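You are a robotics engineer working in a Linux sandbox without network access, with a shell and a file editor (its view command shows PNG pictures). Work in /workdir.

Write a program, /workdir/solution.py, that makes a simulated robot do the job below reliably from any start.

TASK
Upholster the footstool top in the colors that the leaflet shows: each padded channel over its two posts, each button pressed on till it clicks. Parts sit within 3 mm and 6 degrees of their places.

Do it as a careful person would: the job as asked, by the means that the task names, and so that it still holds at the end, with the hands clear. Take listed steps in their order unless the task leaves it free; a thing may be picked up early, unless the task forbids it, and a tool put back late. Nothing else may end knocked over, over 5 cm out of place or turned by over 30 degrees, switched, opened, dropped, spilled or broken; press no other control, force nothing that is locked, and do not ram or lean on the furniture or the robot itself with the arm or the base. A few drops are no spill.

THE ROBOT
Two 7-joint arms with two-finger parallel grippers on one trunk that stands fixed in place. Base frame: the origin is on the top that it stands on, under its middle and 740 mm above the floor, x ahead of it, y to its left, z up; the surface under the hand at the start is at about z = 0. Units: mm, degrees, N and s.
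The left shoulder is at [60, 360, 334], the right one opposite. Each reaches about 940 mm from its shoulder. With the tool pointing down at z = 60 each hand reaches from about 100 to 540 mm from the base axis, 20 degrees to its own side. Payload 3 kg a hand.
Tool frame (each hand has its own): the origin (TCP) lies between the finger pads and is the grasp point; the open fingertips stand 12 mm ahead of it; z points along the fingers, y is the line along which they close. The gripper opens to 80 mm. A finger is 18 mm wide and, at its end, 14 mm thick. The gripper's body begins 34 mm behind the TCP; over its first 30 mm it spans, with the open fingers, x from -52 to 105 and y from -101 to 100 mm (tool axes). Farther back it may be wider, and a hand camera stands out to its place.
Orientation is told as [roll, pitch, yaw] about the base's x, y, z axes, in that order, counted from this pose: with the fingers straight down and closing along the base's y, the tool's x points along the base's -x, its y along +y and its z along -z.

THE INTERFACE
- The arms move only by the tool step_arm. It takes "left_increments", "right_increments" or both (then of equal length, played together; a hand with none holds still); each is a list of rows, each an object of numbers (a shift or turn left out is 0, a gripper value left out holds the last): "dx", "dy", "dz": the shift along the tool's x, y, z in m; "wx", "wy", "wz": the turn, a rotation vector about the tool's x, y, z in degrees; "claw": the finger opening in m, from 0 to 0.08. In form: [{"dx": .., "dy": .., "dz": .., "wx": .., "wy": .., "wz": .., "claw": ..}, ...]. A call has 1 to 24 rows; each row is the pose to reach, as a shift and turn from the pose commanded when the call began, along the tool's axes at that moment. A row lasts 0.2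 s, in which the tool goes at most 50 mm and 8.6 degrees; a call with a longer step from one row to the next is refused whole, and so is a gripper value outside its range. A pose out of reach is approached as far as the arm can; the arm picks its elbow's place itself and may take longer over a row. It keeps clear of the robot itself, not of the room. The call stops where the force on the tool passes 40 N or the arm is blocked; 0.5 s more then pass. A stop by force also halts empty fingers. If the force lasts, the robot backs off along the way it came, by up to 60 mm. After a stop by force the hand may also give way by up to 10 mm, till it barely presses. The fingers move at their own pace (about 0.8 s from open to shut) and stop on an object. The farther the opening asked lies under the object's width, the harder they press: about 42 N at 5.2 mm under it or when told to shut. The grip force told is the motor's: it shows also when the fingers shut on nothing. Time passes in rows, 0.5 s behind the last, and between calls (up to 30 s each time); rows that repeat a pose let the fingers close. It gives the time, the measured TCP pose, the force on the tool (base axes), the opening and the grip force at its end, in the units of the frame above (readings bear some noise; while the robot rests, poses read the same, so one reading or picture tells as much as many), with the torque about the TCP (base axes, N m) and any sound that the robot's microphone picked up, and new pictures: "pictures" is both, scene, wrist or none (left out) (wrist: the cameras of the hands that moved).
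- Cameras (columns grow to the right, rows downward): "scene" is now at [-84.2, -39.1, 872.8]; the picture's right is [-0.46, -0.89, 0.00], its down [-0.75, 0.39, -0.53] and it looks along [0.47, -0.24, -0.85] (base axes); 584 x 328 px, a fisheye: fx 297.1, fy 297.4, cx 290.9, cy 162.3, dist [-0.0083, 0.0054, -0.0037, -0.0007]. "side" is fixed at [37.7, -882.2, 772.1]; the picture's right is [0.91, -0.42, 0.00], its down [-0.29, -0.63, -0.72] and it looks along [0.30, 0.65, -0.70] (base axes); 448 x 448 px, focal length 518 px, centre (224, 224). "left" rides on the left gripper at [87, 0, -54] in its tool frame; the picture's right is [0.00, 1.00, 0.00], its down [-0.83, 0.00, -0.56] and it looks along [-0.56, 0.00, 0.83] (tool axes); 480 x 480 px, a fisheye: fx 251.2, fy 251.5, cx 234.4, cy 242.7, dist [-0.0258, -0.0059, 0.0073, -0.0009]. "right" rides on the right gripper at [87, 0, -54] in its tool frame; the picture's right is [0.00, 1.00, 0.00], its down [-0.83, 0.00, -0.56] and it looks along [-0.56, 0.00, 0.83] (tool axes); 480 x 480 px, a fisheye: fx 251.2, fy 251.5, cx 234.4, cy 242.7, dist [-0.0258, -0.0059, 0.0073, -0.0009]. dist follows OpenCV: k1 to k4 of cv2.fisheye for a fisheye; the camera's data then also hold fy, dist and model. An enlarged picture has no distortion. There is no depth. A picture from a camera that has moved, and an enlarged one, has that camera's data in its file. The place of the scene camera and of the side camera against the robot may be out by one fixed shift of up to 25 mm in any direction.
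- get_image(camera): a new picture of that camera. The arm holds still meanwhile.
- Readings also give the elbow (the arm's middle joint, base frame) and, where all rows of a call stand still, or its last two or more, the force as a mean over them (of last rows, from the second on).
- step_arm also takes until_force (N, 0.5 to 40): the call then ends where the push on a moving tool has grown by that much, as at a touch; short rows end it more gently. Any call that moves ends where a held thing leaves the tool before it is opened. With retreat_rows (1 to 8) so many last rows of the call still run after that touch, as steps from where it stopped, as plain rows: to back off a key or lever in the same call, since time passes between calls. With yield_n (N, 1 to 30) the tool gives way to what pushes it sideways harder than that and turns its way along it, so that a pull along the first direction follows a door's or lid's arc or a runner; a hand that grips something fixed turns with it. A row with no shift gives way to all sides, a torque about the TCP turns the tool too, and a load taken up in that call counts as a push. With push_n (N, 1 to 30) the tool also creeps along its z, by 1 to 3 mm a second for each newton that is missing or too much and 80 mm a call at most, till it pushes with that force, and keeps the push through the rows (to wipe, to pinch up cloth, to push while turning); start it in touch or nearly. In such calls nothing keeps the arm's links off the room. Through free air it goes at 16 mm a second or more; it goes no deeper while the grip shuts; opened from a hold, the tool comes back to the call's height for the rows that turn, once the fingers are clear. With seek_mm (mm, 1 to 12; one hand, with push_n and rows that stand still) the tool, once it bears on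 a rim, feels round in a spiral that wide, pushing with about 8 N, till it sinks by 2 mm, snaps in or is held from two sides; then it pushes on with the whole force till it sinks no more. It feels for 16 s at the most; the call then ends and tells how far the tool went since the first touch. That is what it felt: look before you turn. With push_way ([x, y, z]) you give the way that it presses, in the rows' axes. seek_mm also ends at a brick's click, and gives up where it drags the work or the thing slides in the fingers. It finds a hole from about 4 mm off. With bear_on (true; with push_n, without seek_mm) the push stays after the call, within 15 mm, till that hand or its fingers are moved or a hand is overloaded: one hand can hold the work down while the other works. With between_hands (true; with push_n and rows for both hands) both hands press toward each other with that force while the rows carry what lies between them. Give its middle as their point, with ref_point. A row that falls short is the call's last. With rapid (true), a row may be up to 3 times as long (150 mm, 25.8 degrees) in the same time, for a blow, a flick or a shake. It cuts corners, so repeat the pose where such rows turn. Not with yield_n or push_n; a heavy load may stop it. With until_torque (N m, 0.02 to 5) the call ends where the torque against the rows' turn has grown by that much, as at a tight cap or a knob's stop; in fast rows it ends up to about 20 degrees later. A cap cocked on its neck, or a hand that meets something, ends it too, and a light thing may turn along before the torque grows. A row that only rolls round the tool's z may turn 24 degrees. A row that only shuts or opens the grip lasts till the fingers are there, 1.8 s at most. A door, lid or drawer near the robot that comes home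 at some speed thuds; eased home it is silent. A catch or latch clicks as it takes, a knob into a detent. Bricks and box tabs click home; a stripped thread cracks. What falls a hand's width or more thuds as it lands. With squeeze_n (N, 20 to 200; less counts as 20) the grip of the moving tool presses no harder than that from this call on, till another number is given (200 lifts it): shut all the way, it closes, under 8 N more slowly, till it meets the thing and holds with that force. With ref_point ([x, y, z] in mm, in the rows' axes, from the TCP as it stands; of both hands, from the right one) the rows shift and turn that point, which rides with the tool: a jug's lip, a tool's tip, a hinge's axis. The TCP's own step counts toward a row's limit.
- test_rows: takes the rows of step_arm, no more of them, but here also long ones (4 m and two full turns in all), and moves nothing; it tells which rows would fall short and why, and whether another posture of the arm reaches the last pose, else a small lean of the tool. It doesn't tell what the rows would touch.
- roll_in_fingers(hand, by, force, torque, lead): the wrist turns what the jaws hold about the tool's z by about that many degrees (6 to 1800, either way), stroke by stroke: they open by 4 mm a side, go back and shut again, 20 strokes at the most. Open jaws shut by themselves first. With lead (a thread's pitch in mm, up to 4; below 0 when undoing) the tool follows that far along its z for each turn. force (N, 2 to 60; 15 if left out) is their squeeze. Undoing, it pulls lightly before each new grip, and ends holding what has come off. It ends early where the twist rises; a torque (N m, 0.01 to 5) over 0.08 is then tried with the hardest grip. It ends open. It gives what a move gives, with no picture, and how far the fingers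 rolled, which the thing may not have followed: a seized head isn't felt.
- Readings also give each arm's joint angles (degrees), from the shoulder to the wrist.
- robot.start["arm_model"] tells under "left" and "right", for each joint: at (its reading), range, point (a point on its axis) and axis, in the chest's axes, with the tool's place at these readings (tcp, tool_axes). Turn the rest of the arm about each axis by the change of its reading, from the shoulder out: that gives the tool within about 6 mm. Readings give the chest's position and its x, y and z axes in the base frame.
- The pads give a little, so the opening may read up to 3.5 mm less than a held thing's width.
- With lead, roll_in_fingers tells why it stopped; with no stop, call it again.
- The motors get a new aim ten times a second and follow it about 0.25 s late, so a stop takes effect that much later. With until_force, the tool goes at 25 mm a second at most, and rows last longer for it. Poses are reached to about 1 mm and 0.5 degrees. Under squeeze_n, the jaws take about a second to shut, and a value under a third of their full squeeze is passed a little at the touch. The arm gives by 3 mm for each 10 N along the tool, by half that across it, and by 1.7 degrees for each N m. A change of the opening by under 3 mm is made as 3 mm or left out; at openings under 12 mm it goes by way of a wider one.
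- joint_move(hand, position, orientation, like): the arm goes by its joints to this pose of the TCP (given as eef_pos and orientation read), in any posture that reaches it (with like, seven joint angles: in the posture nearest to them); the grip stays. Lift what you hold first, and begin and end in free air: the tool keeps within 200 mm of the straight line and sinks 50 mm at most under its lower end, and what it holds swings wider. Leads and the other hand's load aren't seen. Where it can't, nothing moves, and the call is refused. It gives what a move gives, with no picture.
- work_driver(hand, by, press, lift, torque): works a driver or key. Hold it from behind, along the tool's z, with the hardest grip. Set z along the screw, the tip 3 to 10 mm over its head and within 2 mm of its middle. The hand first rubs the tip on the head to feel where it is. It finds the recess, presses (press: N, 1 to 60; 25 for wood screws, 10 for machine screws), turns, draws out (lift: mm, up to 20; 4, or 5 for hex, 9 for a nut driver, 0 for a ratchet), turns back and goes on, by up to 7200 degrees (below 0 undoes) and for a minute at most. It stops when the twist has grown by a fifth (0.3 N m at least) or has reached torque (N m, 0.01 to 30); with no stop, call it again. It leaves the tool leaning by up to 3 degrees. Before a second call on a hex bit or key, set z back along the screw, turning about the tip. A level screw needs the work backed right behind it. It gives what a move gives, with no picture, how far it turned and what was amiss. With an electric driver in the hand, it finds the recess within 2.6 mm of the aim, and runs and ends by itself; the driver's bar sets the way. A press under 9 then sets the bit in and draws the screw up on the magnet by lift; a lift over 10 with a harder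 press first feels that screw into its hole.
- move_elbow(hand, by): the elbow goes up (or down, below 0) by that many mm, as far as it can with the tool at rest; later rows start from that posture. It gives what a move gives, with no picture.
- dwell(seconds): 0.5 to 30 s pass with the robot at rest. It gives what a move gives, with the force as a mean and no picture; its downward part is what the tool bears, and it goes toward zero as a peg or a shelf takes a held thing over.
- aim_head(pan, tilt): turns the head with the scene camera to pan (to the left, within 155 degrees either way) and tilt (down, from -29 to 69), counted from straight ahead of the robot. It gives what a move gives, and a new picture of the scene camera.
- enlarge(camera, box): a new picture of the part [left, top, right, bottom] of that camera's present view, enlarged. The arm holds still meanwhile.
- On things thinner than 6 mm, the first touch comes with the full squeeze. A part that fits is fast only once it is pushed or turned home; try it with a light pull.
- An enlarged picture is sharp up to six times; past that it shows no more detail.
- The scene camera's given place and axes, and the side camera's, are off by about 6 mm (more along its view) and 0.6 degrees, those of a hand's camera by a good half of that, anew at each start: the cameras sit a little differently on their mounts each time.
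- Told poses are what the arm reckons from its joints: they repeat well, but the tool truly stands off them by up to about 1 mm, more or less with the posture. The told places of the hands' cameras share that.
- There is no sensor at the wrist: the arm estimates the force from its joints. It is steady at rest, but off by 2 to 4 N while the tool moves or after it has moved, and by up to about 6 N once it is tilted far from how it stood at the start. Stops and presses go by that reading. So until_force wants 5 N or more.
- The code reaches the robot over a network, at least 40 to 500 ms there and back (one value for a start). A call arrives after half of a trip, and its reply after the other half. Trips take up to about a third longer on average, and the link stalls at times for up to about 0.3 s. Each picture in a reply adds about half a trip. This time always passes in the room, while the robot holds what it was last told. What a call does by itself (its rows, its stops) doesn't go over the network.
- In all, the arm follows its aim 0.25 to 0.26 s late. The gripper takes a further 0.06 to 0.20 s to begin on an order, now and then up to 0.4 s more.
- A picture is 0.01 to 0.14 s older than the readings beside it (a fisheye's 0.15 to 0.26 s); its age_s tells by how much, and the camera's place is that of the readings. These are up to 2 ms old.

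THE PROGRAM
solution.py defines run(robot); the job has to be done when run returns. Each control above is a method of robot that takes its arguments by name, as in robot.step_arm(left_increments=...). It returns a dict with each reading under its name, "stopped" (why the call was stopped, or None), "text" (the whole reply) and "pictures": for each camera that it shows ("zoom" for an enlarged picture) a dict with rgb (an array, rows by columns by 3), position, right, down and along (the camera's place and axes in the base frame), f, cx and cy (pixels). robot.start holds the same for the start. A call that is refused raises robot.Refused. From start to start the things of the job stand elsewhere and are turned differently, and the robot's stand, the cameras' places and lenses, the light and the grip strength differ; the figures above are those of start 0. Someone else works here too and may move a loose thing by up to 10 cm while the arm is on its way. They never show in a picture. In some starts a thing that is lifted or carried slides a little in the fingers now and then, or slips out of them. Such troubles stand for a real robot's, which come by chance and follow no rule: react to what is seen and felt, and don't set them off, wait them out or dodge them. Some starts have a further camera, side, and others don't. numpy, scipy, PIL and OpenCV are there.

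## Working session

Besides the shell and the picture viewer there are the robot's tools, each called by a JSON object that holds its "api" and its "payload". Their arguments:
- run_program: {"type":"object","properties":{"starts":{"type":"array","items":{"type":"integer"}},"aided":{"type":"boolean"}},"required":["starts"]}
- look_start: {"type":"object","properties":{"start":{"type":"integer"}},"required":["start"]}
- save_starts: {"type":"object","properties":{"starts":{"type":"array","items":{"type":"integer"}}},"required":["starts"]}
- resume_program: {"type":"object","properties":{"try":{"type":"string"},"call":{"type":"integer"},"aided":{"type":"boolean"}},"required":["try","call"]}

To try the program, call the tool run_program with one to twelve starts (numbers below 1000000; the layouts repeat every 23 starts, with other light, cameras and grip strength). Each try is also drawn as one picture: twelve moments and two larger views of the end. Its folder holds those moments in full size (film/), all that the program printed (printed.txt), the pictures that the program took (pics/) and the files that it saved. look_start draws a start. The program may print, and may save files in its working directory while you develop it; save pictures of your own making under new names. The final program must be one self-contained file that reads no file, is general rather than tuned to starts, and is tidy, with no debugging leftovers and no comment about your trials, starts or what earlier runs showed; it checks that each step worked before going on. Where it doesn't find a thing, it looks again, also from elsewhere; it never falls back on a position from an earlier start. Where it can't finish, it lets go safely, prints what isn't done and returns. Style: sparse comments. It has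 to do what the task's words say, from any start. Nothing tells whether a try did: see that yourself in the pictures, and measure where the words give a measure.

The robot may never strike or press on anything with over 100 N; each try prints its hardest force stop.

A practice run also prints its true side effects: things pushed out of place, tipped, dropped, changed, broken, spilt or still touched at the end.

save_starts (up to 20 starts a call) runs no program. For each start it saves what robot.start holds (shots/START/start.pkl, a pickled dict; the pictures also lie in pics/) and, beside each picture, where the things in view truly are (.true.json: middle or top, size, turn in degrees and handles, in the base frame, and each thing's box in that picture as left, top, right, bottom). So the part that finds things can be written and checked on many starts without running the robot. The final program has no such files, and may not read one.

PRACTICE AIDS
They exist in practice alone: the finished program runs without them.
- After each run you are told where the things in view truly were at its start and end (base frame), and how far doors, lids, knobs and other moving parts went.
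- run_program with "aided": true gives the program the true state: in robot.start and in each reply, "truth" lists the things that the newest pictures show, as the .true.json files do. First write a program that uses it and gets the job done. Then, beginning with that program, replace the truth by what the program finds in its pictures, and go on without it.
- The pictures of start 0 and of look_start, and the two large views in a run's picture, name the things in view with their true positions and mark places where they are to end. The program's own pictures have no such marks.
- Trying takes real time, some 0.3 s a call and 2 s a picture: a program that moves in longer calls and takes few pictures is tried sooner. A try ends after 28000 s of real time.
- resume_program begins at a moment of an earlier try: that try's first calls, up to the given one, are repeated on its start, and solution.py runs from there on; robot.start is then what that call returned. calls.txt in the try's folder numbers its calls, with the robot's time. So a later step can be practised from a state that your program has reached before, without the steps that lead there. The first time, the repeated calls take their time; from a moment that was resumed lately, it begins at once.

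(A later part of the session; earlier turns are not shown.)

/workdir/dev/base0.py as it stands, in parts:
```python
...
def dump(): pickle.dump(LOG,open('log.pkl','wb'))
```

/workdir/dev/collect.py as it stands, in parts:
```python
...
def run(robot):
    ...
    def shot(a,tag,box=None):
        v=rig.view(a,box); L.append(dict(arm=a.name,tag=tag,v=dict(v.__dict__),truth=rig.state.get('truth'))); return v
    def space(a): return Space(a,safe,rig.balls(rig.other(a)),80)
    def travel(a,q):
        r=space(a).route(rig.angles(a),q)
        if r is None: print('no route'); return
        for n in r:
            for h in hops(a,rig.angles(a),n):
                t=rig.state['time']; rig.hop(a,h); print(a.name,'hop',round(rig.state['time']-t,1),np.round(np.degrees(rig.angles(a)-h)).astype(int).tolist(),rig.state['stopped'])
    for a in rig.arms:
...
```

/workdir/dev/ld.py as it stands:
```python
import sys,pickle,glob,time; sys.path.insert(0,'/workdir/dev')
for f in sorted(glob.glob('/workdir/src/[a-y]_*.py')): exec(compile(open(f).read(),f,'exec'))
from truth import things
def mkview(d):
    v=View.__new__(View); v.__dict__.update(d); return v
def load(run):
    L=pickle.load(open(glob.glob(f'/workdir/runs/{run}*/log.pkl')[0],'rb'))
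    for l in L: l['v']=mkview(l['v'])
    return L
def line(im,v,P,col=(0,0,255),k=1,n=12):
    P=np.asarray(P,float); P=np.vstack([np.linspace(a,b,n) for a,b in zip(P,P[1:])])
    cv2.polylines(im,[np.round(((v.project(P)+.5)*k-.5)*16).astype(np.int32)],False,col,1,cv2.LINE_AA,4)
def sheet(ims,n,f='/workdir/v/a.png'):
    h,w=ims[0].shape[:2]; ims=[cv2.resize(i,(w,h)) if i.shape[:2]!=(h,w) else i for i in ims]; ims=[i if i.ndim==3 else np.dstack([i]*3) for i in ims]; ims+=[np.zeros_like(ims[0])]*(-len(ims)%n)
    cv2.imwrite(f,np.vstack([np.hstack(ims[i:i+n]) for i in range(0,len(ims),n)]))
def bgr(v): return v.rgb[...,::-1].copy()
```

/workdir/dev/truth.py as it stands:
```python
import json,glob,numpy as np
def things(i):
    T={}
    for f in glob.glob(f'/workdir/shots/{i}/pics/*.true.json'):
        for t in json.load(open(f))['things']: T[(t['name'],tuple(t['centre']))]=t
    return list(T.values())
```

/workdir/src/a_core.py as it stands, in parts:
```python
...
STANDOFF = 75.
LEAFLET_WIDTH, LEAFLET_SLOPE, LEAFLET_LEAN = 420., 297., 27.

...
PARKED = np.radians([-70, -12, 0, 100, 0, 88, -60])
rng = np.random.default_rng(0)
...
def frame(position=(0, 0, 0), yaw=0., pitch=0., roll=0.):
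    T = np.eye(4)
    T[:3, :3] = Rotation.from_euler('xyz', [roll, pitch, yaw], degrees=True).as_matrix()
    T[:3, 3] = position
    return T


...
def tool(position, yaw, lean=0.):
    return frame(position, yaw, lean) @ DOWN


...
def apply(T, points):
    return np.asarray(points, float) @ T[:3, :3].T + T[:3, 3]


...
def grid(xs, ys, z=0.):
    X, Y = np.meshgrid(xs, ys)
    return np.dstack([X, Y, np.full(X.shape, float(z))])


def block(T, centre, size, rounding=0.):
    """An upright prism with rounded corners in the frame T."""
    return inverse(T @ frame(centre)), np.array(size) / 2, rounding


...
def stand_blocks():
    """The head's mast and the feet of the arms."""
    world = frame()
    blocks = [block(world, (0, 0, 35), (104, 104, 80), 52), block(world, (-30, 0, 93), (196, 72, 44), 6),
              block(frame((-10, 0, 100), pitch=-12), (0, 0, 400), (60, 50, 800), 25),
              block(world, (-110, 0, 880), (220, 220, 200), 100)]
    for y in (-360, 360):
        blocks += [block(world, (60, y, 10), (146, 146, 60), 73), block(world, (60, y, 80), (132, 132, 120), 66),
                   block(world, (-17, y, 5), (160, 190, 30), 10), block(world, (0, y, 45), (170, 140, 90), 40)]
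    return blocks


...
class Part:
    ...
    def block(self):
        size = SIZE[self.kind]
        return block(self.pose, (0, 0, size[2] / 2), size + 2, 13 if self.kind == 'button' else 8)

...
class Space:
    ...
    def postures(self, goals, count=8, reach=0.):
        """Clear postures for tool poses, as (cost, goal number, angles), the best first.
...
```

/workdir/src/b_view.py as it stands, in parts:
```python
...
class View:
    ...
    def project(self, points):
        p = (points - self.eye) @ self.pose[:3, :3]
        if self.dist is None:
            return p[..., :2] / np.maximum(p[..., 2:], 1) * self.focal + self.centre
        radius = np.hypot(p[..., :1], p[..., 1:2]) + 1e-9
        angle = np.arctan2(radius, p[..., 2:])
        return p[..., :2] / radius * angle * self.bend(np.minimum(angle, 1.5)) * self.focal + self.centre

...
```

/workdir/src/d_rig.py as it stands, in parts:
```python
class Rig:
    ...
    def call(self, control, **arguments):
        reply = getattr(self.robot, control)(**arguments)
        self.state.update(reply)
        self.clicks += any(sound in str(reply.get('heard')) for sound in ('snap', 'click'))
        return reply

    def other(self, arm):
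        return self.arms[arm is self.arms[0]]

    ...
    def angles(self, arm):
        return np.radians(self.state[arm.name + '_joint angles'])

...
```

View /workdir/v/a.png

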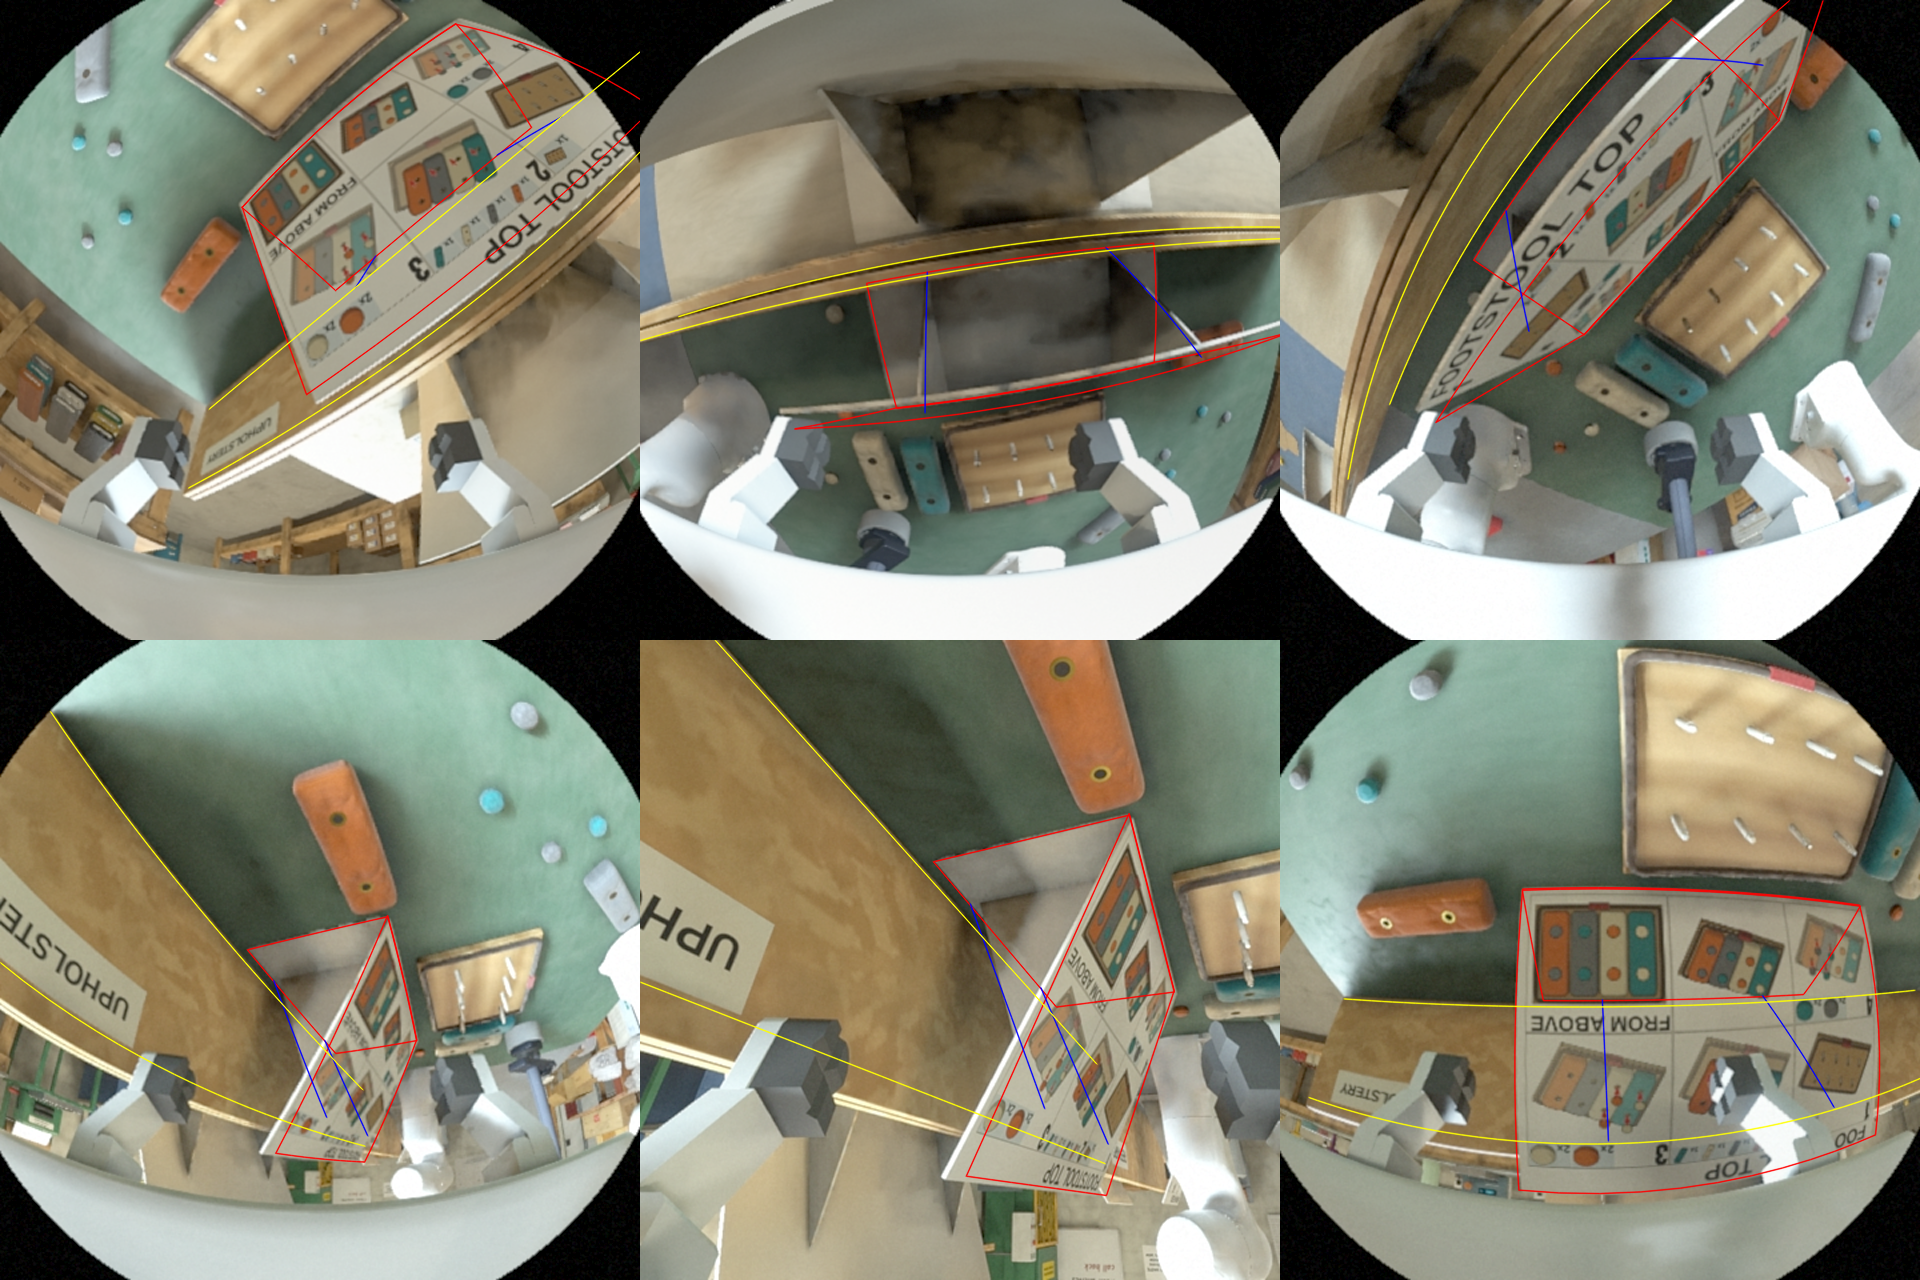

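```bash
cd /workdir && python3 - <<'E'
s=open('dev/collect.py').read()
head=s.split("    spots=grid(")[0]
tail='''    a=rig.arms[1]; travel(rig.arms[0],PARKED)
    for a,poses in((rig.arms[1],[((130,-90,230),150,-10),((-20,-100,230),90,-10),((130,30,260),200,0)]),(rig.arms[0],[((-30,110,220),-90,-10),((100,120,220),-130,-15)])):
      travel(rig.other(a),PARKED)
      for p,y,l in poses:
        r=space(a).postures([tool(np.array(p)+rng.standard_normal(3)*k,y+rng.standard_normal()*k,l) for k in range(0,30,2)],12)
        if not r: print('no',p); continue
        travel(a,r[0][2]); rig.call('dwell',seconds=.5); v=shot(a,'m')
        c=v.project(np.array([-20,0,70.])); k=120; c=np.clip(c,k,480-k)
        shot(a,'zoom',[int(c[0]-k),int(c[1]-k),int(c[0]+k),int(c[1]+k)])
    pickle.dump(L,open('log.pkl','wb'))
'''
open('dev/collect2.py','w').write(head+tail)
E
sed -i 's/LEAFLET_WIDTH, LEAFLET_SLOPE, LEAFLET_LEAN = 420., 297., 27./LEAFLET_WIDTH, LEAFLET_SLOPE, LEAFLET_LEAN = 420., 300., 30./' src/a_core.py
cat src/a_core.py src/b_view.py src/d_rig.py dev/collect2.py > solution.py
```

```text
(no output)
```

{"api": "run_program", "payload": {"starts": [7], "aided": true}}

```text
start 7: the program ran to its end; ended at 45 s after 28 calls; force stops 0; side effects: none; picture: runs/012_start7/film.png
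truly, at the start (base frame, mm): footstool board middle [361.0, -72.0, 25.0], turned -45.0 degrees; padded channel middle [214.0, 53.0, 16.0], turned -37.0 degrees; padded channel middle [106.0, 107.0, 16.0], turned -50.0 degrees; padded channel middle [496.0, -339.0, 16.0], turned -30.0 degrees; padded channel middle [500.0, -193.0, 16.0], turned -42.0 degrees; covered button middle [110.0, -53.0, 7.0], turned -17.0 degrees; covered button middle [110.0, -172.0, 7.0], turned -95.0 degrees; covered button middle [208.0, 247.0, 7.0], turned -63.0 degrees; covered button middle [-59.0, 54.0, 7.0], turned 129.0 degrees; covered button middle [254.0, -271.0, 7.0], turned 68.0 degrees; covered button middle [334.0, -261.0, 7.0], turned 108.0 degrees; covered button middle [580.0, -221.0, 7.0], turned 3.0 degrees; covered button middle [612.0, -403.0, 7.0], turned 109.0 degrees; leaflet middle [484.0, 128.0, 133.0], turned -46.0 degrees; wiring chart middle [680.0, 256.0, 195.0], turned 135.0 degrees
truly, at the end (base frame, mm): footstool board middle [361.0, -72.0, 25.0], turned -45.0 degrees; padded channel middle [214.0, 53.0, 16.0], turned -37.0 degrees; padded channel middle [106.0, 107.0, 16.0], turned -50.0 degrees; padded channel middle [496.0, -339.0, 16.0], turned -30.0 degrees; padded channel middle [500.0, -193.0, 16.0], turned -42.0 degrees; covered button middle [110.0, -53.0, 7.0], turned -17.0 degrees; covered button middle [110.0, -172.0, 7.0], turned -95.0 degrees; covered button middle [208.0, 247.0, 7.0], turned -63.0 degrees; covered button middle [-59.0, 54.0, 7.0], turned 129.0 degrees; covered button middle [254.0, -271.0, 7.0], turned 68.0 degrees; covered button middle [334.0, -261.0, 7.0], turned 108.0 degrees; covered button middle [580.0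, -221.0, 7.0], turned 3.0 degrees; covered button middle [612.0, -403.0, 7.0], turned 109.0 degrees
left hop 2.4 [21, 0, -21, 0, 0, 0, 0] None
left hop 3.0 [1, 0, -1, 0, 0, 0, 0] None
left hop 0.8 [1, 0, -1, 0, 0, 0, 0] None
right hop 3.5 [0, 0, 0, 0, 0, 0, 0] None
right hop 2.0 [0, 0, -1, 0, 0, 0, 0] None
right hop 3.1 [1, 2, -1, 0, -2, -2, 1] None
right hop 4.5 [2, 0, -2, 0, -2, 0, 1] None
right hop 1.9 [-1, 0, 1, 0, 1, 0, 0] None
right hop 3.4 [2, 0, -2, 0, 0, 0, 0] None
right hop 2.9 [0, 0, 0, 0, 0, 0, 0] None
left hop 2.6 [-1, 0, 1, 0, 1, 0, -1] None
left hop 2.6 [-2, 0, 1, 0, 1, 1, -1] None
left hop 2.7 [-1, -1, 1, 0, 1, 1, 0] None
left hop 1.1 [-1, -1, 1, 0, 1, 1, -1] None
no (100, 120, 220)
```

```bash
cd /workdir; cat > dev/g2.py <<'E'
exec(open('/workdir/dev/ld.py').read())
L=load('012'); V=[l['v'] for l in L if l['tag']=='zoom']
def box(im,v,lo,hi,k,col=(0,0,255)):
    for z in(lo[2],hi[2]): line(im,v,[(lo[0],lo[1],z),(hi[0],lo[1],z),(hi[0],hi[1],z),(lo[0],hi[1],z),(lo[0],lo[1],z)],col,k)
    for x in(lo[0],hi[0]):
        for y in(lo[1],hi[1]): line(im,v,[(x,y,lo[2]),(x,y,hi[2])],col,k)
out=[]
for v in V:
    k=4/3; im=cv2.resize(bgr(v),None,fx=k,fy=k,interpolation=cv2.INTER_CUBIC); im=(255*(im/255.)**.55).astype(np.uint8); print(np.round(v.eye))
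    box(im,v,(0,-28,80),(62,28,110),k); box(im,v,(-120,-28,98),(0,28,110),k,(255,0,0))
    a=np.linspace(0,6.283,30)
    for z in(0,55): line(im,v,np.c_[50*np.cos(a),50*np.sin(a),a*0+z],(0,255,255),k,2)
    out.append(im)
sheet(out,3)
E
python3 dev/g2.py
```

```text
[228. -76. 302.]
[ -94. -186.  277.]
[204. 105. 277.]
[ 15. 146. 293.]
```

View /workdir/v/a.png

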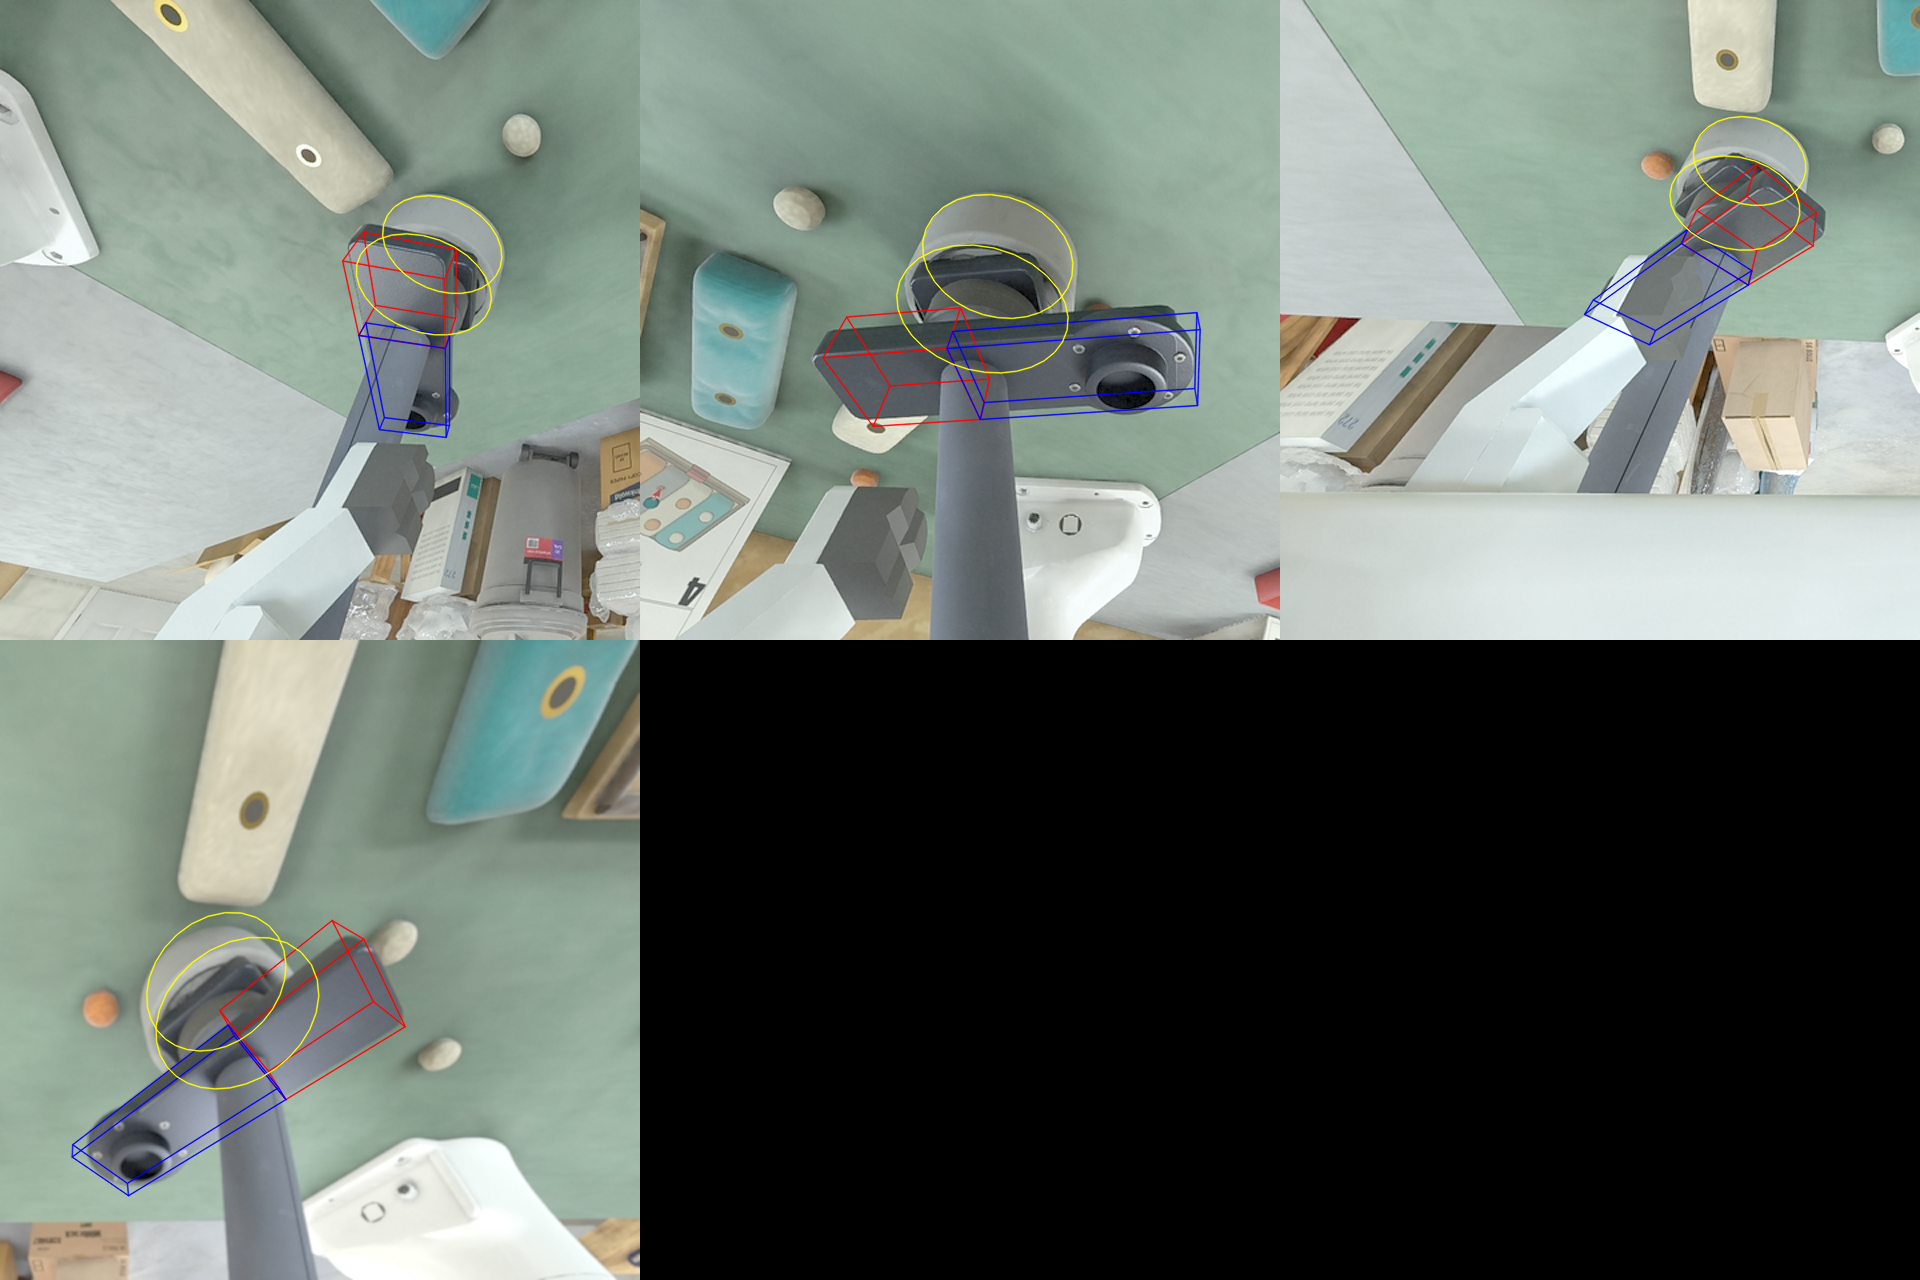

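```bash
cd /workdir && python3 - <<'E'
s=open('dev/collect.py').read()
head=s.split("    spots=grid(")[0].replace("; print(a.name,'hop',round(rig.state['time']-t,1),np.round(np.degrees(rig.angles(a)-h)).astype(int).tolist(),rig.state['stopped'])","")
tail='''    a,b=rig.arms; B=T['footstool board']
    def goto(a,goals,n=6):
        r=space(a).postures(goals,n)
        if not r: return None
        travel(a,r[0][2]); rig.call('dwell',seconds=.5); return r[0][2]
    for x in rig.arms: shot(x,'first')
    travel(b,PARKED)
    goto(a,[tool((260,-40,410),22,-5)]); shot(a,'over')
    goto(a,[tool((260,170,380),-170,0)]); shot(a,'survey')
    goto(a,[tool((330,300,380),20,10)]); shot(a,'survey')
    seen={}
    def note():
        for t in rig.state['truth']: seen[(t['name'],tuple(t['centre']))]=t
    q=goto(a,[tool((*B['centre'][:2],135),y) for y in range(-90,30,15)])
    if q is not None:
        shot(a,'cal')
        for d in(-70,70):
            travel(a,q+np.radians([0,0,0,0,0,0,d])); rig.call('dwell',seconds=.5); shot(a,'cal')
    panel=apply(leaf@frame(roll=90-LEAFLET_LEAN),(140,65,0))
    if goto(a,[tool(apply(leaf,(x,-y,240)),Lf['yaw']+90,-15) for x in(100,140) for y in(100,140)]) is not None:
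        v=shot(a,'panel'); c=np.clip(v.project(panel),70,410); shot(a,'panelzoom',[int(c[0]-70),int(c[1]-70),int(c[0]+70),int(c[1]+70)])
    def close(a):
        P=[t for l in L for t in l['truth'] if t['size'][2]<40 and t['centre'][1]*a.side<0]; P=list({tuple(t['centre']):t for t in P}.values()); n=0
        for i in rng.permutation(len(P)):
            t=P[i]; ch=t['size'][2]>20
            if n<3 and goto(a,[tool((*t['centre'][:2],106 if ch else 100),y) for y in ((t['yaw']+90,t['yaw']-90) if ch else range(0,360,30))]) is not None: shot(a,'close'); L[-1]['thing']=t; n+=1
    close(a); travel(a,PARKED)
    goto(b,[tool((480,-420,380),10,10)]); shot(b,'survey')
    goto(b,[tool((280,-170,380),170,0)]); shot(b,'survey')
    close(b)
    pickle.dump(L,open('log.pkl','wb'))
'''
open('dev/collect3.py','w').write(head+tail)
s=open('src/a_core.py').read()
s=s.replace('''    blocks = [block(world, (0, 0, 35), (104, 104, 80), 52), block(world, (-30, 0, 93), (196, 72, 44), 6),
''','''    blocks = [block(world, (0, 0, 20), (104, 104, 60), 52), block(world, (0, 0, 65), (76, 76, 40), 20),
              block(world, (-27, 0, 97), (186, 60, 26), 6), block(world, (-88, 0, 115), (36, 36, 24), 18),
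''')
s=s.replace("block(frame((-10, 0, 100), pitch=-12), (0, 0, 400), (60, 50, 800), 25),","block(frame((-10, 0, 100), pitch=-12), (0, 0, 400), (50, 44, 800), 22),")
open('src/a_core.py','w').write(s)
E
cat src/a_core.py src/b_view.py src/d_rig.py dev/collect3.py > solution.py
```

```text
(no output)
```

{"api": "run_program", "payload": {"starts": [23,26,28,29,32,33,36,42], "aided": true}}

```text
start 23: the program crashed; ended at 56 s after 34 calls; force stops 0; side effects: none; picture: runs/013_start23/film.png
truly, at the start (base frame, mm): footstool board middle [299.0, -185.0, 25.0], turned -2.0 degrees; padded channel middle [296.0, 76.0, 16.0], turned -79.0 degrees; padded channel middle [556.0, 184.0, 16.0], turned -60.0 degrees; padded channel middle [316.0, -472.0, 16.0], turned -108.0 degrees; padded channel middle [335.0, -364.0, 16.0], turned -87.0 degrees; covered button middle [243.0, 172.0, 7.0], turned -81.0 degrees; covered button middle [132.0, 184.0, 7.0], turned -68.0 degrees; covered button middle [206.0, -8.0, 7.0], turned 95.0 degrees; covered button middle [419.0, -12.0, 7.0], turned -166.0 degrees; covered button middle [287.0, -575.0, 7.0], turned 114.0 degrees; covered button middle [169.0, -335.0, 7.0], turned 79.0 degrees; covered button middle [474.0, -587.0, 7.0], turned 21.0 degrees; covered button middle [460.0, -437.0, 7.0], turned 103.0 degrees; leaflet middle [562.0, -173.0, 133.0], turned -89.0 degrees; wiring chart middle [811.0, -150.0, 195.0], turned 90.0 degrees
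truly, at the end (base frame, mm): footstool board middle [299.0, -185.0, 25.0], turned -2.0 degrees; padded channel middle [296.0, 76.0, 16.0], turned -79.0 degrees; padded channel middle [556.0, 184.0, 16.0], turned -60.0 degrees; padded channel middle [316.0, -472.0, 16.0], turned -108.0 degrees; padded channel middle [335.0, -364.0, 16.0], turned -87.0 degrees; covered button middle [243.0, 172.0, 7.0], turned -81.0 degrees; covered button middle [132.0, 184.0, 7.0], turned -68.0 degrees; covered button middle [206.0, -8.0, 7.0], turned 95.0 degrees; covered button middle [419.0, -12.0, 7.0], turned -166.0 degrees; covered button middle [287.0, -575.0, 7.0], turned 114.0 degrees; covered button middle [169.0, -335.0, 7.0], turned 79.0 degrees; covered button middle [474.0, -587.0, 7.0], turned 21.0 degrees; covered button middle [460.0, -437.0, 7.0], turned 103.0 degrees; leaflet middle [562.0, -173.0, 133.0], turned -89.0 degrees
Traceback (most recent call last):
  File "solution.py", line 469, in hop
    reply = self.call('joint_move', hand=arm.name, position=goal[:3, 3].tolist(),
  File "solution.py", line 412, in call
    reply = getattr(self.robot, control)(**arguments)
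Refused: it found no way there; nothing moved

During handling of the above exception, another exception occurred:

Traceback (most recent call last):
  File "solution.py", line 532, in run
    close(a); travel(a,PARKED)
    ~~~~~^^^
  File "solution.py", line 531, in close
    if n<3 and goto(a,[tool((*t['centre'][:2],106 if ch else 100),y) for y in ((t['yaw']+90,t['yaw']-90) if ch else range(0,360,30))]) is not None: shot(a,'close'); L[-1]['thing']=t; n+=1
               ~~~~^^^^^^^^^^^^^^^^^^^^^^^^^^^^^^^^^^^^^^^^^^^^^^^^^^^^^^^^^^^^^^^^^^^^^^^^^^^^^^^^^^^^^^^^^^^^^^^^^^^^^^^^^^^^^^^^^^^
  File "solution.py", line 510, in goto
    travel(a,r[0][2]); rig.call('dwell',seconds=.5); return r[0][2]
    ~~~~~~^^^^^^^^^^^
  File "solution.py", line 503, in travel
    t=rig.state['time']; rig.hop(a,h)
                         ~~~~~~~^^^^^
  File "solution.py", line 472, in hop
    raise Trouble(f'the {arm.name} arm has no way there ({refusal})')
<run_path>.Trouble: the left arm has no way there (it found no way there; nothing moved)

start 26: the program ran to its end; ended at 98 s after 54 calls; force stops 0; side effects: none; picture: runs/013_start26/film.png
truly, at the start (base frame, mm): footstool board middle [295.0, -179.0, 25.0], turned 49.0 degrees; padded channel middle [118.0, -124.0, 16.0], turned 129.0 degrees; padded channel middle [217.0, 160.0, 16.0], turned -50.0 degrees; padded channel middle [543.0, -286.0, 16.0], turned -34.0 degrees; padded channel middle [464.0, -234.0, 16.0], turned -40.0 degrees; covered button middle [0.0, 213.0, 7.0], turned -152.0 degrees; covered button middle [264.0, 315.0, 7.0], turned 92.0 degrees; covered button middle [166.0, 227.0, 7.0], turned -62.0 degrees; covered button middle [94.0, -50.0, 7.0], turned 63.0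 degrees; covered button middle [538.0, -421.0, 7.0], turned -48.0 degrees; covered button middle [340.0, -339.0, 7.0], turned 23.0 degrees; covered button middle [757.0, -287.0, 7.0], turned -5.0 degrees; covered button middle [666.0, -329.0, 7.0], turned -7.0 degrees; leaflet middle [499.0, 58.0, 133.0], turned -47.0 degrees; wiring chart middle [680.0, 256.0, 195.0], turned 135.0 degrees
truly, at the end (base frame, mm): footstool board middle [295.0, -179.0, 25.0], turned 49.0 degrees; padded channel middle [118.0, -124.0, 16.0], turned 129.0 degrees; padded channel middle [217.0, 160.0, 16.0], turned -50.0 degrees; padded channel middle [543.0, -286.0, 16.0], turned -34.0 degrees; padded channel middle [464.0, -234.0, 16.0], turned -40.0 degrees; covered button middle [0.0, 213.0, 7.0], turned -152.0 degrees; covered button middle [264.0, 315.0, 7.0], turned 92.0 degrees; covered button middle [166.0, 227.0, 7.0], turned -62.0 degrees; covered button middle [94.0, -50.0, 7.0], turned 63.0 degrees; covered button middle [538.0, -421.0, 7.0], turned -48.0 degrees; covered button middle [340.0, -339.0, 7.0], turned 23.0 degrees; covered button middle [757.0, -287.0, 7.0], turned -5.0 degrees; covered button middle [666.0, -329.0, 7.0], turned -7.0 degrees; leaflet middle [499.0, 58.0, 133.0], turned -47.0 degrees
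no route

start 28: the program ran to its end; ended at 105 s after 68 calls; force stops 0; side effects: none; picture: runs/013_start28/film.png
truly, at the start (base frame, mm): footstool board middle [336.0, -151.0, 25.0], turned -90.0 degrees; padded channel middle [520.0, 241.0, 16.0], turned 153.0 degrees; padded channel middle [265.0, 66.0, 16.0], turned -117.0 degrees; padded channel middle [281.0, -551.0, 16.0], turned -117.0 degrees; padded channel middle [358.0, -338.0, 16.0], turned -83.0 degrees; covered button middle [357.0, 186.0, 7.0], turned -146.0 degrees; covered button middle [416.0, 268.0, 7.0], turned -63.0 degrees; covered button middle [135.0, 263.0, 7.0], turned 32.0 degrees; covered button middle [181.0, -163.0, 7.0], turned 17.0 degrees; covered button middle [567.0, -474.0, 7.0], turned 88.0 degrees; covered button middle [478.0, -437.0, 7.0], turned -31.0 degrees; covered button middle [275.0, -416.0, 7.0], turned 10.0 degrees; covered button middle [44.0, -239.0, 7.0], turned 91.0 degrees; leaflet middle [576.0, -136.0, 133.0], turned -90.0 degrees; wiring chart middle [811.0, -150.0, 195.0], turned 90.0 degrees
truly, at the end (base frame, mm): footstool board middle [336.0, -151.0, 25.0], turned -90.0 degrees; padded channel middle [520.0, 241.0, 16.0], turned 153.0 degrees; padded channel middle [265.0, 66.0, 16.0], turned -117.0 degrees; padded channel middle [281.0, -551.0, 16.0], turned -117.0 degrees; padded channel middle [358.0, -338.0, 16.0], turned -83.0 degrees; covered button middle [357.0, 186.0, 7.0], turned -146.0 degrees; covered button middle [416.0, 268.0, 7.0], turned -63.0 degrees; covered button middle [135.0, 263.0, 7.0], turned 32.0 degrees; covered button middle [181.0, -163.0, 7.0], turned 17.0 degrees; covered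 button middle [567.0, -474.0, 7.0], turned 88.0 degrees; covered button middle [478.0, -437.0, 7.0], turned -31.0 degrees; covered button middle [275.0, -416.0, 7.0], turned 10.0 degrees; covered button middle [44.0, -239.0, 7.0], turned 91.0 degrees; leaflet middle [576.0, -136.0, 133.0], turned -90.0 degrees

start 29: the program crashed; ended at 34 s after 26 calls; force stops 0; side effects: none; picture: runs/013_start29/film.png
truly, at the start (base frame, mm): footstool board middle [290.0, -4.0, 25.0], turned -44.0 degrees; padded channel middle [164.0, 126.0, 16.0], turned -43.0 degrees; padded channel middle [82.0, 195.0, 16.0], turned -56.0 degrees; padded channel middle [486.0, -202.0, 16.0], turned -24.0 degrees; padded channel middle [404.0, -143.0, 16.0], turned -45.0 degrees; covered button middle [4.0, 84.0, 7.0], turned 57.0 degrees; covered button middle [106.0, -128.0, 7.0], turned -31.0 degrees; covered button middle [-53.0, 226.0, 7.0], turned 144.0 degrees; covered button middle [226.0, 340.0, 7.0], turned 133.0 degrees; covered button middle [562.0, -361.0, 7.0], turned -17.0 degrees; covered button middle [640.0, -14.0, 7.0], turned -86.0 degrees; covered button middle [415.0, -315.0, 7.0], turned -2.0 degrees; covered button middle [607.0, -108.0, 7.0], turned 138.0 degrees; leaflet middle [440.0, 155.0, 133.0], turned -44.0 degrees; wiring chart middle [609.0, 326.0, 195.0], turned 135.0 degrees
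truly, at the end (base frame, mm): footstool board middle [290.0, -4.0, 25.0], turned -44.0 degrees; padded channel middle [164.0, 126.0, 16.0], turned -43.0 degrees; padded channel middle [82.0, 195.0, 16.0], turned -56.0 degrees; padded channel middle [486.0, -202.0, 16.0], turned -24.0 degrees; padded channel middle [404.0, -143.0, 16.0], turned -45.0 degrees; covered button middle [4.0, 84.0, 7.0], turned 57.0 degrees; covered button middle [106.0, -128.0, 7.0], turned -31.0 degrees; covered button middle [-53.0, 226.0, 7.0], turned 144.0 degrees; covered button middle [226.0, 340.0, 7.0], turned 133.0 degrees; covered button middle [562.0, -361.0, 7.0], turned -17.0 degrees; covered button middle [640.0, -14.0, 7.0], turned -86.0 degrees; covered button middle [415.0, -315.0, 7.0], turned -2.0 degrees; covered button middle [607.0, -108.0, 7.0], turned 138.0 degrees; leaflet middle [440.0, 155.0, 133.0], turned -44.0 degrees
Traceback (most recent call last):
  File "solution.py", line 469, in hop
    reply = self.call('joint_move', hand=arm.name, position=goal[:3, 3].tolist(),
  File "solution.py", line 412, in call
    reply = getattr(self.robot, control)(**arguments)
Refused: it found no way there; nothing moved

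During handling of the above exception, another exception occurred:

Traceback (most recent call last):
  File "solution.py", line 523, in run
    travel(a,q+np.radians([0,0,0,0,0,0,d])); rig.call('dwell',seconds=.5); shot(a,'cal')
    ~~~~~~^^^^^^^^^^^^^^^^^^^^^^^^^^^^^^^^^
  File "solution.py", line 503, in travel
    t=rig.state['time']; rig.hop(a,h)
                         ~~~~~~~^^^^^
  File "solution.py", line 472, in hop
    raise Trouble(f'the {arm.name} arm has no way there ({refusal})')
<run_path>.Trouble: the left arm has no way there (it found no way there; nothing moved)

start 32: the program ran to its end; ended at 125 s after 70 calls; force stops 0; side effects: none; picture: runs/013_start32/film.png
truly, at the start (base frame, mm): footstool board middle [345.0, -153.0, 25.0], turned -94.0 degrees; padded channel middle [306.0, 61.0, 16.0], turned -81.0 degrees; padded channel middle [530.0, 156.0, 16.0], turned -85.0 degrees; padded channel middle [258.0, -454.0, 16.0], turned -110.0 degrees; padded channel middle [339.0, -344.0, 16.0], turned -95.0 degrees; covered button middle [185.0, 187.0, 7.0], turned 34.0 degrees; covered button middle [392.0, 147.0, 7.0], turned -135.0 degrees; covered button middle [402.0, 243.0, 7.0], turned 52.0 degrees; covered button middle [120.0, -113.0, 7.0], turned 141.0 degrees; covered button middle [606.0, -433.0, 7.0], turned 93.0 degrees; covered button middle [366.0, -601.0, 7.0], turned -38.0 degrees; covered button middle [389.0, -458.0, 7.0], turned -107.0 degrees; covered button middle [542.0, -499.0, 7.0], turned -121.0 degrees; leaflet middle [571.0, -164.0, 133.0], turned -90.0 degrees; wiring chart middle [811.0, -150.0, 195.0], turned 90.0 degrees
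truly, at the end (base frame, mm): footstool board middle [345.0, -153.0, 25.0], turned -94.0 degrees; padded channel middle [306.0, 61.0, 16.0], turned -81.0 degrees; padded channel middle [530.0, 156.0, 16.0], turned -85.0 degrees; padded channel middle [258.0, -454.0, 16.0], turned -110.0 degrees; padded channel middle [339.0, -344.0, 16.0], turned -95.0 degrees; covered button middle [185.0, 187.0, 7.0], turned 34.0 degrees; covered button middle [392.0, 147.0, 7.0], turned -135.0 degrees; covered button middle [402.0, 243.0, 7.0], turned 52.0 degrees; covered button middle [120.0, -113.0, 7.0], turned 141.0 degrees; covered button middle [606.0, -433.0, 7.0], turned 93.0 degrees; covered button middle [366.0, -601.0, 7.0], turned -38.0 degrees; covered button middle [389.0, -458.0, 7.0], turned -107.0 degrees; covered button middle [542.0, -499.0, 7.0], turned -121.0 degrees; leaflet middle [571.0, -164.0, 133.0], turned -90.0 degrees

start 33: the program ran to its end; ended at 121 s after 62 calls; force stops 0; side effects: none; picture: runs/013_start33/film.png
truly, at the start (base frame, mm): footstool board middle [221.0, -160.0, 25.0], turned -133.0 degrees; padded channel middle [207.0, 52.0, 16.0], turned -48.0 degrees; padded channel middle [133.0, 136.0, 16.0], turned -41.0 degrees; padded channel middle [577.0, -349.0, 16.0], turned 51.0 degrees; padded channel middle [383.0, -223.0, 16.0], turned -46.0 degrees; covered button middle [187.0, 316.0, 7.0], turned 91.0 degrees; covered button middle [49.0, 203.0, 7.0], turned -127.0 degrees; covered button middle [290.0, 253.0, 7.0], turned 121.0 degrees; covered button middle [320.0, 21.0, 7.0], turned 151.0 degrees; covered button middle [436.0, -86.0, 7.0], turned 164.0 degrees; covered button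 middle [675.0, -206.0, 7.0], turned -81.0 degrees; covered button middle [746.0, -274.0, 7.0], turned 93.0 degrees; covered button middle [390.0, -487.0, 7.0], turned 61.0 degrees; leaflet middle [510.0, 86.0, 133.0], turned -45.0 degrees; wiring chart middle [680.0, 256.0, 195.0], turned 135.0 degrees
truly, at the end (base frame, mm): footstool board middle [221.0, -160.0, 25.0], turned -133.0 degrees; padded channel middle [207.0, 52.0, 16.0], turned -48.0 degrees; padded channel middle [133.0, 136.0, 16.0], turned -41.0 degrees; padded channel middle [577.0, -349.0, 16.0], turned 51.0 degrees; padded channel middle [383.0, -223.0, 16.0], turned -46.0 degrees; covered button middle [187.0, 316.0, 7.0], turned 91.0 degrees; covered button middle [49.0, 203.0, 7.0], turned -127.0 degrees; covered button middle [290.0, 253.0, 7.0], turned 121.0 degrees; covered button middle [320.0, 21.0, 7.0], turned 151.0 degrees; covered button middle [436.0, -86.0, 7.0], turned 164.0 degrees; covered button middle [675.0, -206.0, 7.0], turned -81.0 degrees; covered button middle [746.0, -274.0, 7.0], turned 93.0 degrees; covered button middle [390.0, -487.0, 7.0], turned 61.0 degrees

start 36: the program ran to its end; ended at 117 s after 66 calls; force stops 0; side effects: none; picture: runs/013_start36/film.png
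truly, at the start (base frame, mm): footstool board middle [325.0, -80.0, 25.0], turned -47.0 degrees; padded channel middle [198.0, 47.0, 16.0], turned -46.0 degrees; padded channel middle [151.0, 111.0, 16.0], turned -43.0 degrees; padded channel middle [481.0, -359.0, 16.0], turned -33.0 degrees; padded channel middle [455.0, -219.0, 16.0], turned -49.0 degrees; covered button middle [314.0, 336.0, 7.0], turned -8.0 degrees; covered button middle [39.0, 133.0, 7.0], turned -114.0 degrees; covered button middle [62.0, 202.0, 7.0], turned -69.0 degrees; covered button middle [134.0, -211.0, 7.0], turned -167.0 degrees; covered button middle [600.0, -372.0, 7.0], turned 175.0 degrees; covered button middle [621.0, -76.0, 7.0], turned -144.0 degrees; covered button middle [585.0, -193.0, 7.0], turned -93.0 degrees; covered button middle [235.0, -248.0, 7.0], turned -51.0 degrees; leaflet middle [458.0, 119.0, 133.0], turned -50.0 degrees; wiring chart middle [680.0, 256.0, 195.0], turned 135.0 degrees
truly, at the end (base frame, mm): footstool board middle [325.0, -80.0, 25.0], turned -47.0 degrees; padded channel middle [198.0, 47.0, 16.0], turned -46.0 degrees; padded channel middle [151.0, 111.0, 16.0], turned -43.0 degrees; padded channel middle [481.0, -359.0, 16.0], turned -33.0 degrees; padded channel middle [455.0, -219.0, 16.0], turned -49.0 degrees; covered button middle [314.0, 336.0, 7.0], turned -8.0 degrees; covered button middle [39.0, 133.0, 7.0], turned -114.0 degrees; covered button middle [62.0, 202.0, 7.0], turned -69.0 degrees; covered button middle [134.0, -211.0, 7.0], turned -167.0 degrees; covered button middle [600.0, -372.0, 7.0], turned 175.0 degrees; covered button middle [621.0, -76.0, 7.0], turned -144.0 degrees; covered button middle [585.0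, -193.0, 7.0], turned -93.0 degrees; covered button middle [235.0, -248.0, 7.0], turned -51.0 degrees; leaflet middle [458.0, 119.0, 133.0], turned -50.0 degrees

start 42: the program ran to its end; ended at 96 s after 64 calls; force stops 0; side effects: none; picture: runs/013_start42/film.png
truly, at the start (base frame, mm): footstool board middle [267.0, -93.0, 25.0], turned 140.0 degrees; padded channel middle [-76.0, 145.0, 16.0], turned -63.0 degrees; padded channel middle [131.0, 79.0, 16.0], turned -47.0 degrees; padded channel middle [496.0, -350.0, 16.0], turned -51.0 degrees; padded channel middle [478.0, -212.0, 16.0], turned 136.0 degrees; covered button middle [325.0, 62.0, 7.0], turned 165.0 degrees; covered button middle [210.0, 296.0, 7.0], turned 116.0 degrees; covered button middle [212.0, 202.0, 7.0], turned -45.0 degrees; covered button middle [132.0, 167.0, 7.0], turned -27.0 degrees; covered button middle [453.0, -488.0, 7.0], turned 133.0 degrees; covered button middle [756.0, -236.0, 7.0], turned 139.0 degrees; covered button middle [574.0, -250.0, 7.0], turned -24.0 degrees; covered button middle [645.0, -380.0, 7.0], turned -32.0 degrees; leaflet middle [492.0, 93.0, 133.0], turned -44.0 degrees; wiring chart middle [680.0, 256.0, 195.0], turned 135.0 degrees
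truly, at the end (base frame, mm): footstool board middle [267.0, -93.0, 25.0], turned 140.0 degrees; padded channel middle [-76.0, 145.0, 16.0], turned -63.0 degrees; padded channel middle [131.0, 79.0, 16.0], turned -47.0 degrees; padded channel middle [496.0, -350.0, 16.0], turned -51.0 degrees; padded channel middle [478.0, -212.0, 16.0], turned 136.0 degrees; covered button middle [325.0, 62.0, 7.0], turned 165.0 degrees; covered button middle [210.0, 296.0, 7.0], turned 116.0 degrees; covered button middle [212.0, 202.0, 7.0], turned -45.0 degrees; covered button middle [132.0, 167.0, 7.0], turned -27.0 degrees; covered button middle [453.0, -488.0, 7.0], turned 133.0 degrees; covered button middle [756.0, -236.0, 7.0], turned 139.0 degrees; covered button middle [574.0, -250.0, 7.0], turned -24.0 degrees; covered button middle [645.0, -380.0, 7.0], turned -32.0 degrees; leaflet middle [492.0, 93.0, 133.0], turned -44.0 degrees
```

```bash
cd /workdir; python3 -c "
exec(open('dev/ld.py').read())
o=[]
for r in range(13,21):
    try: L=load('%03d'%r)
    except Exception as e: print(r,e); continue
    o+=[bgr(l['v']) for l in L if l['tag']=='over']
sheet(o,4)"
```

```text
14 list index out of range
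15 list index out of range
16 list index out of range
17 list index out of range
18 list index out of range
19 list index out of range
20 list index out of range
```

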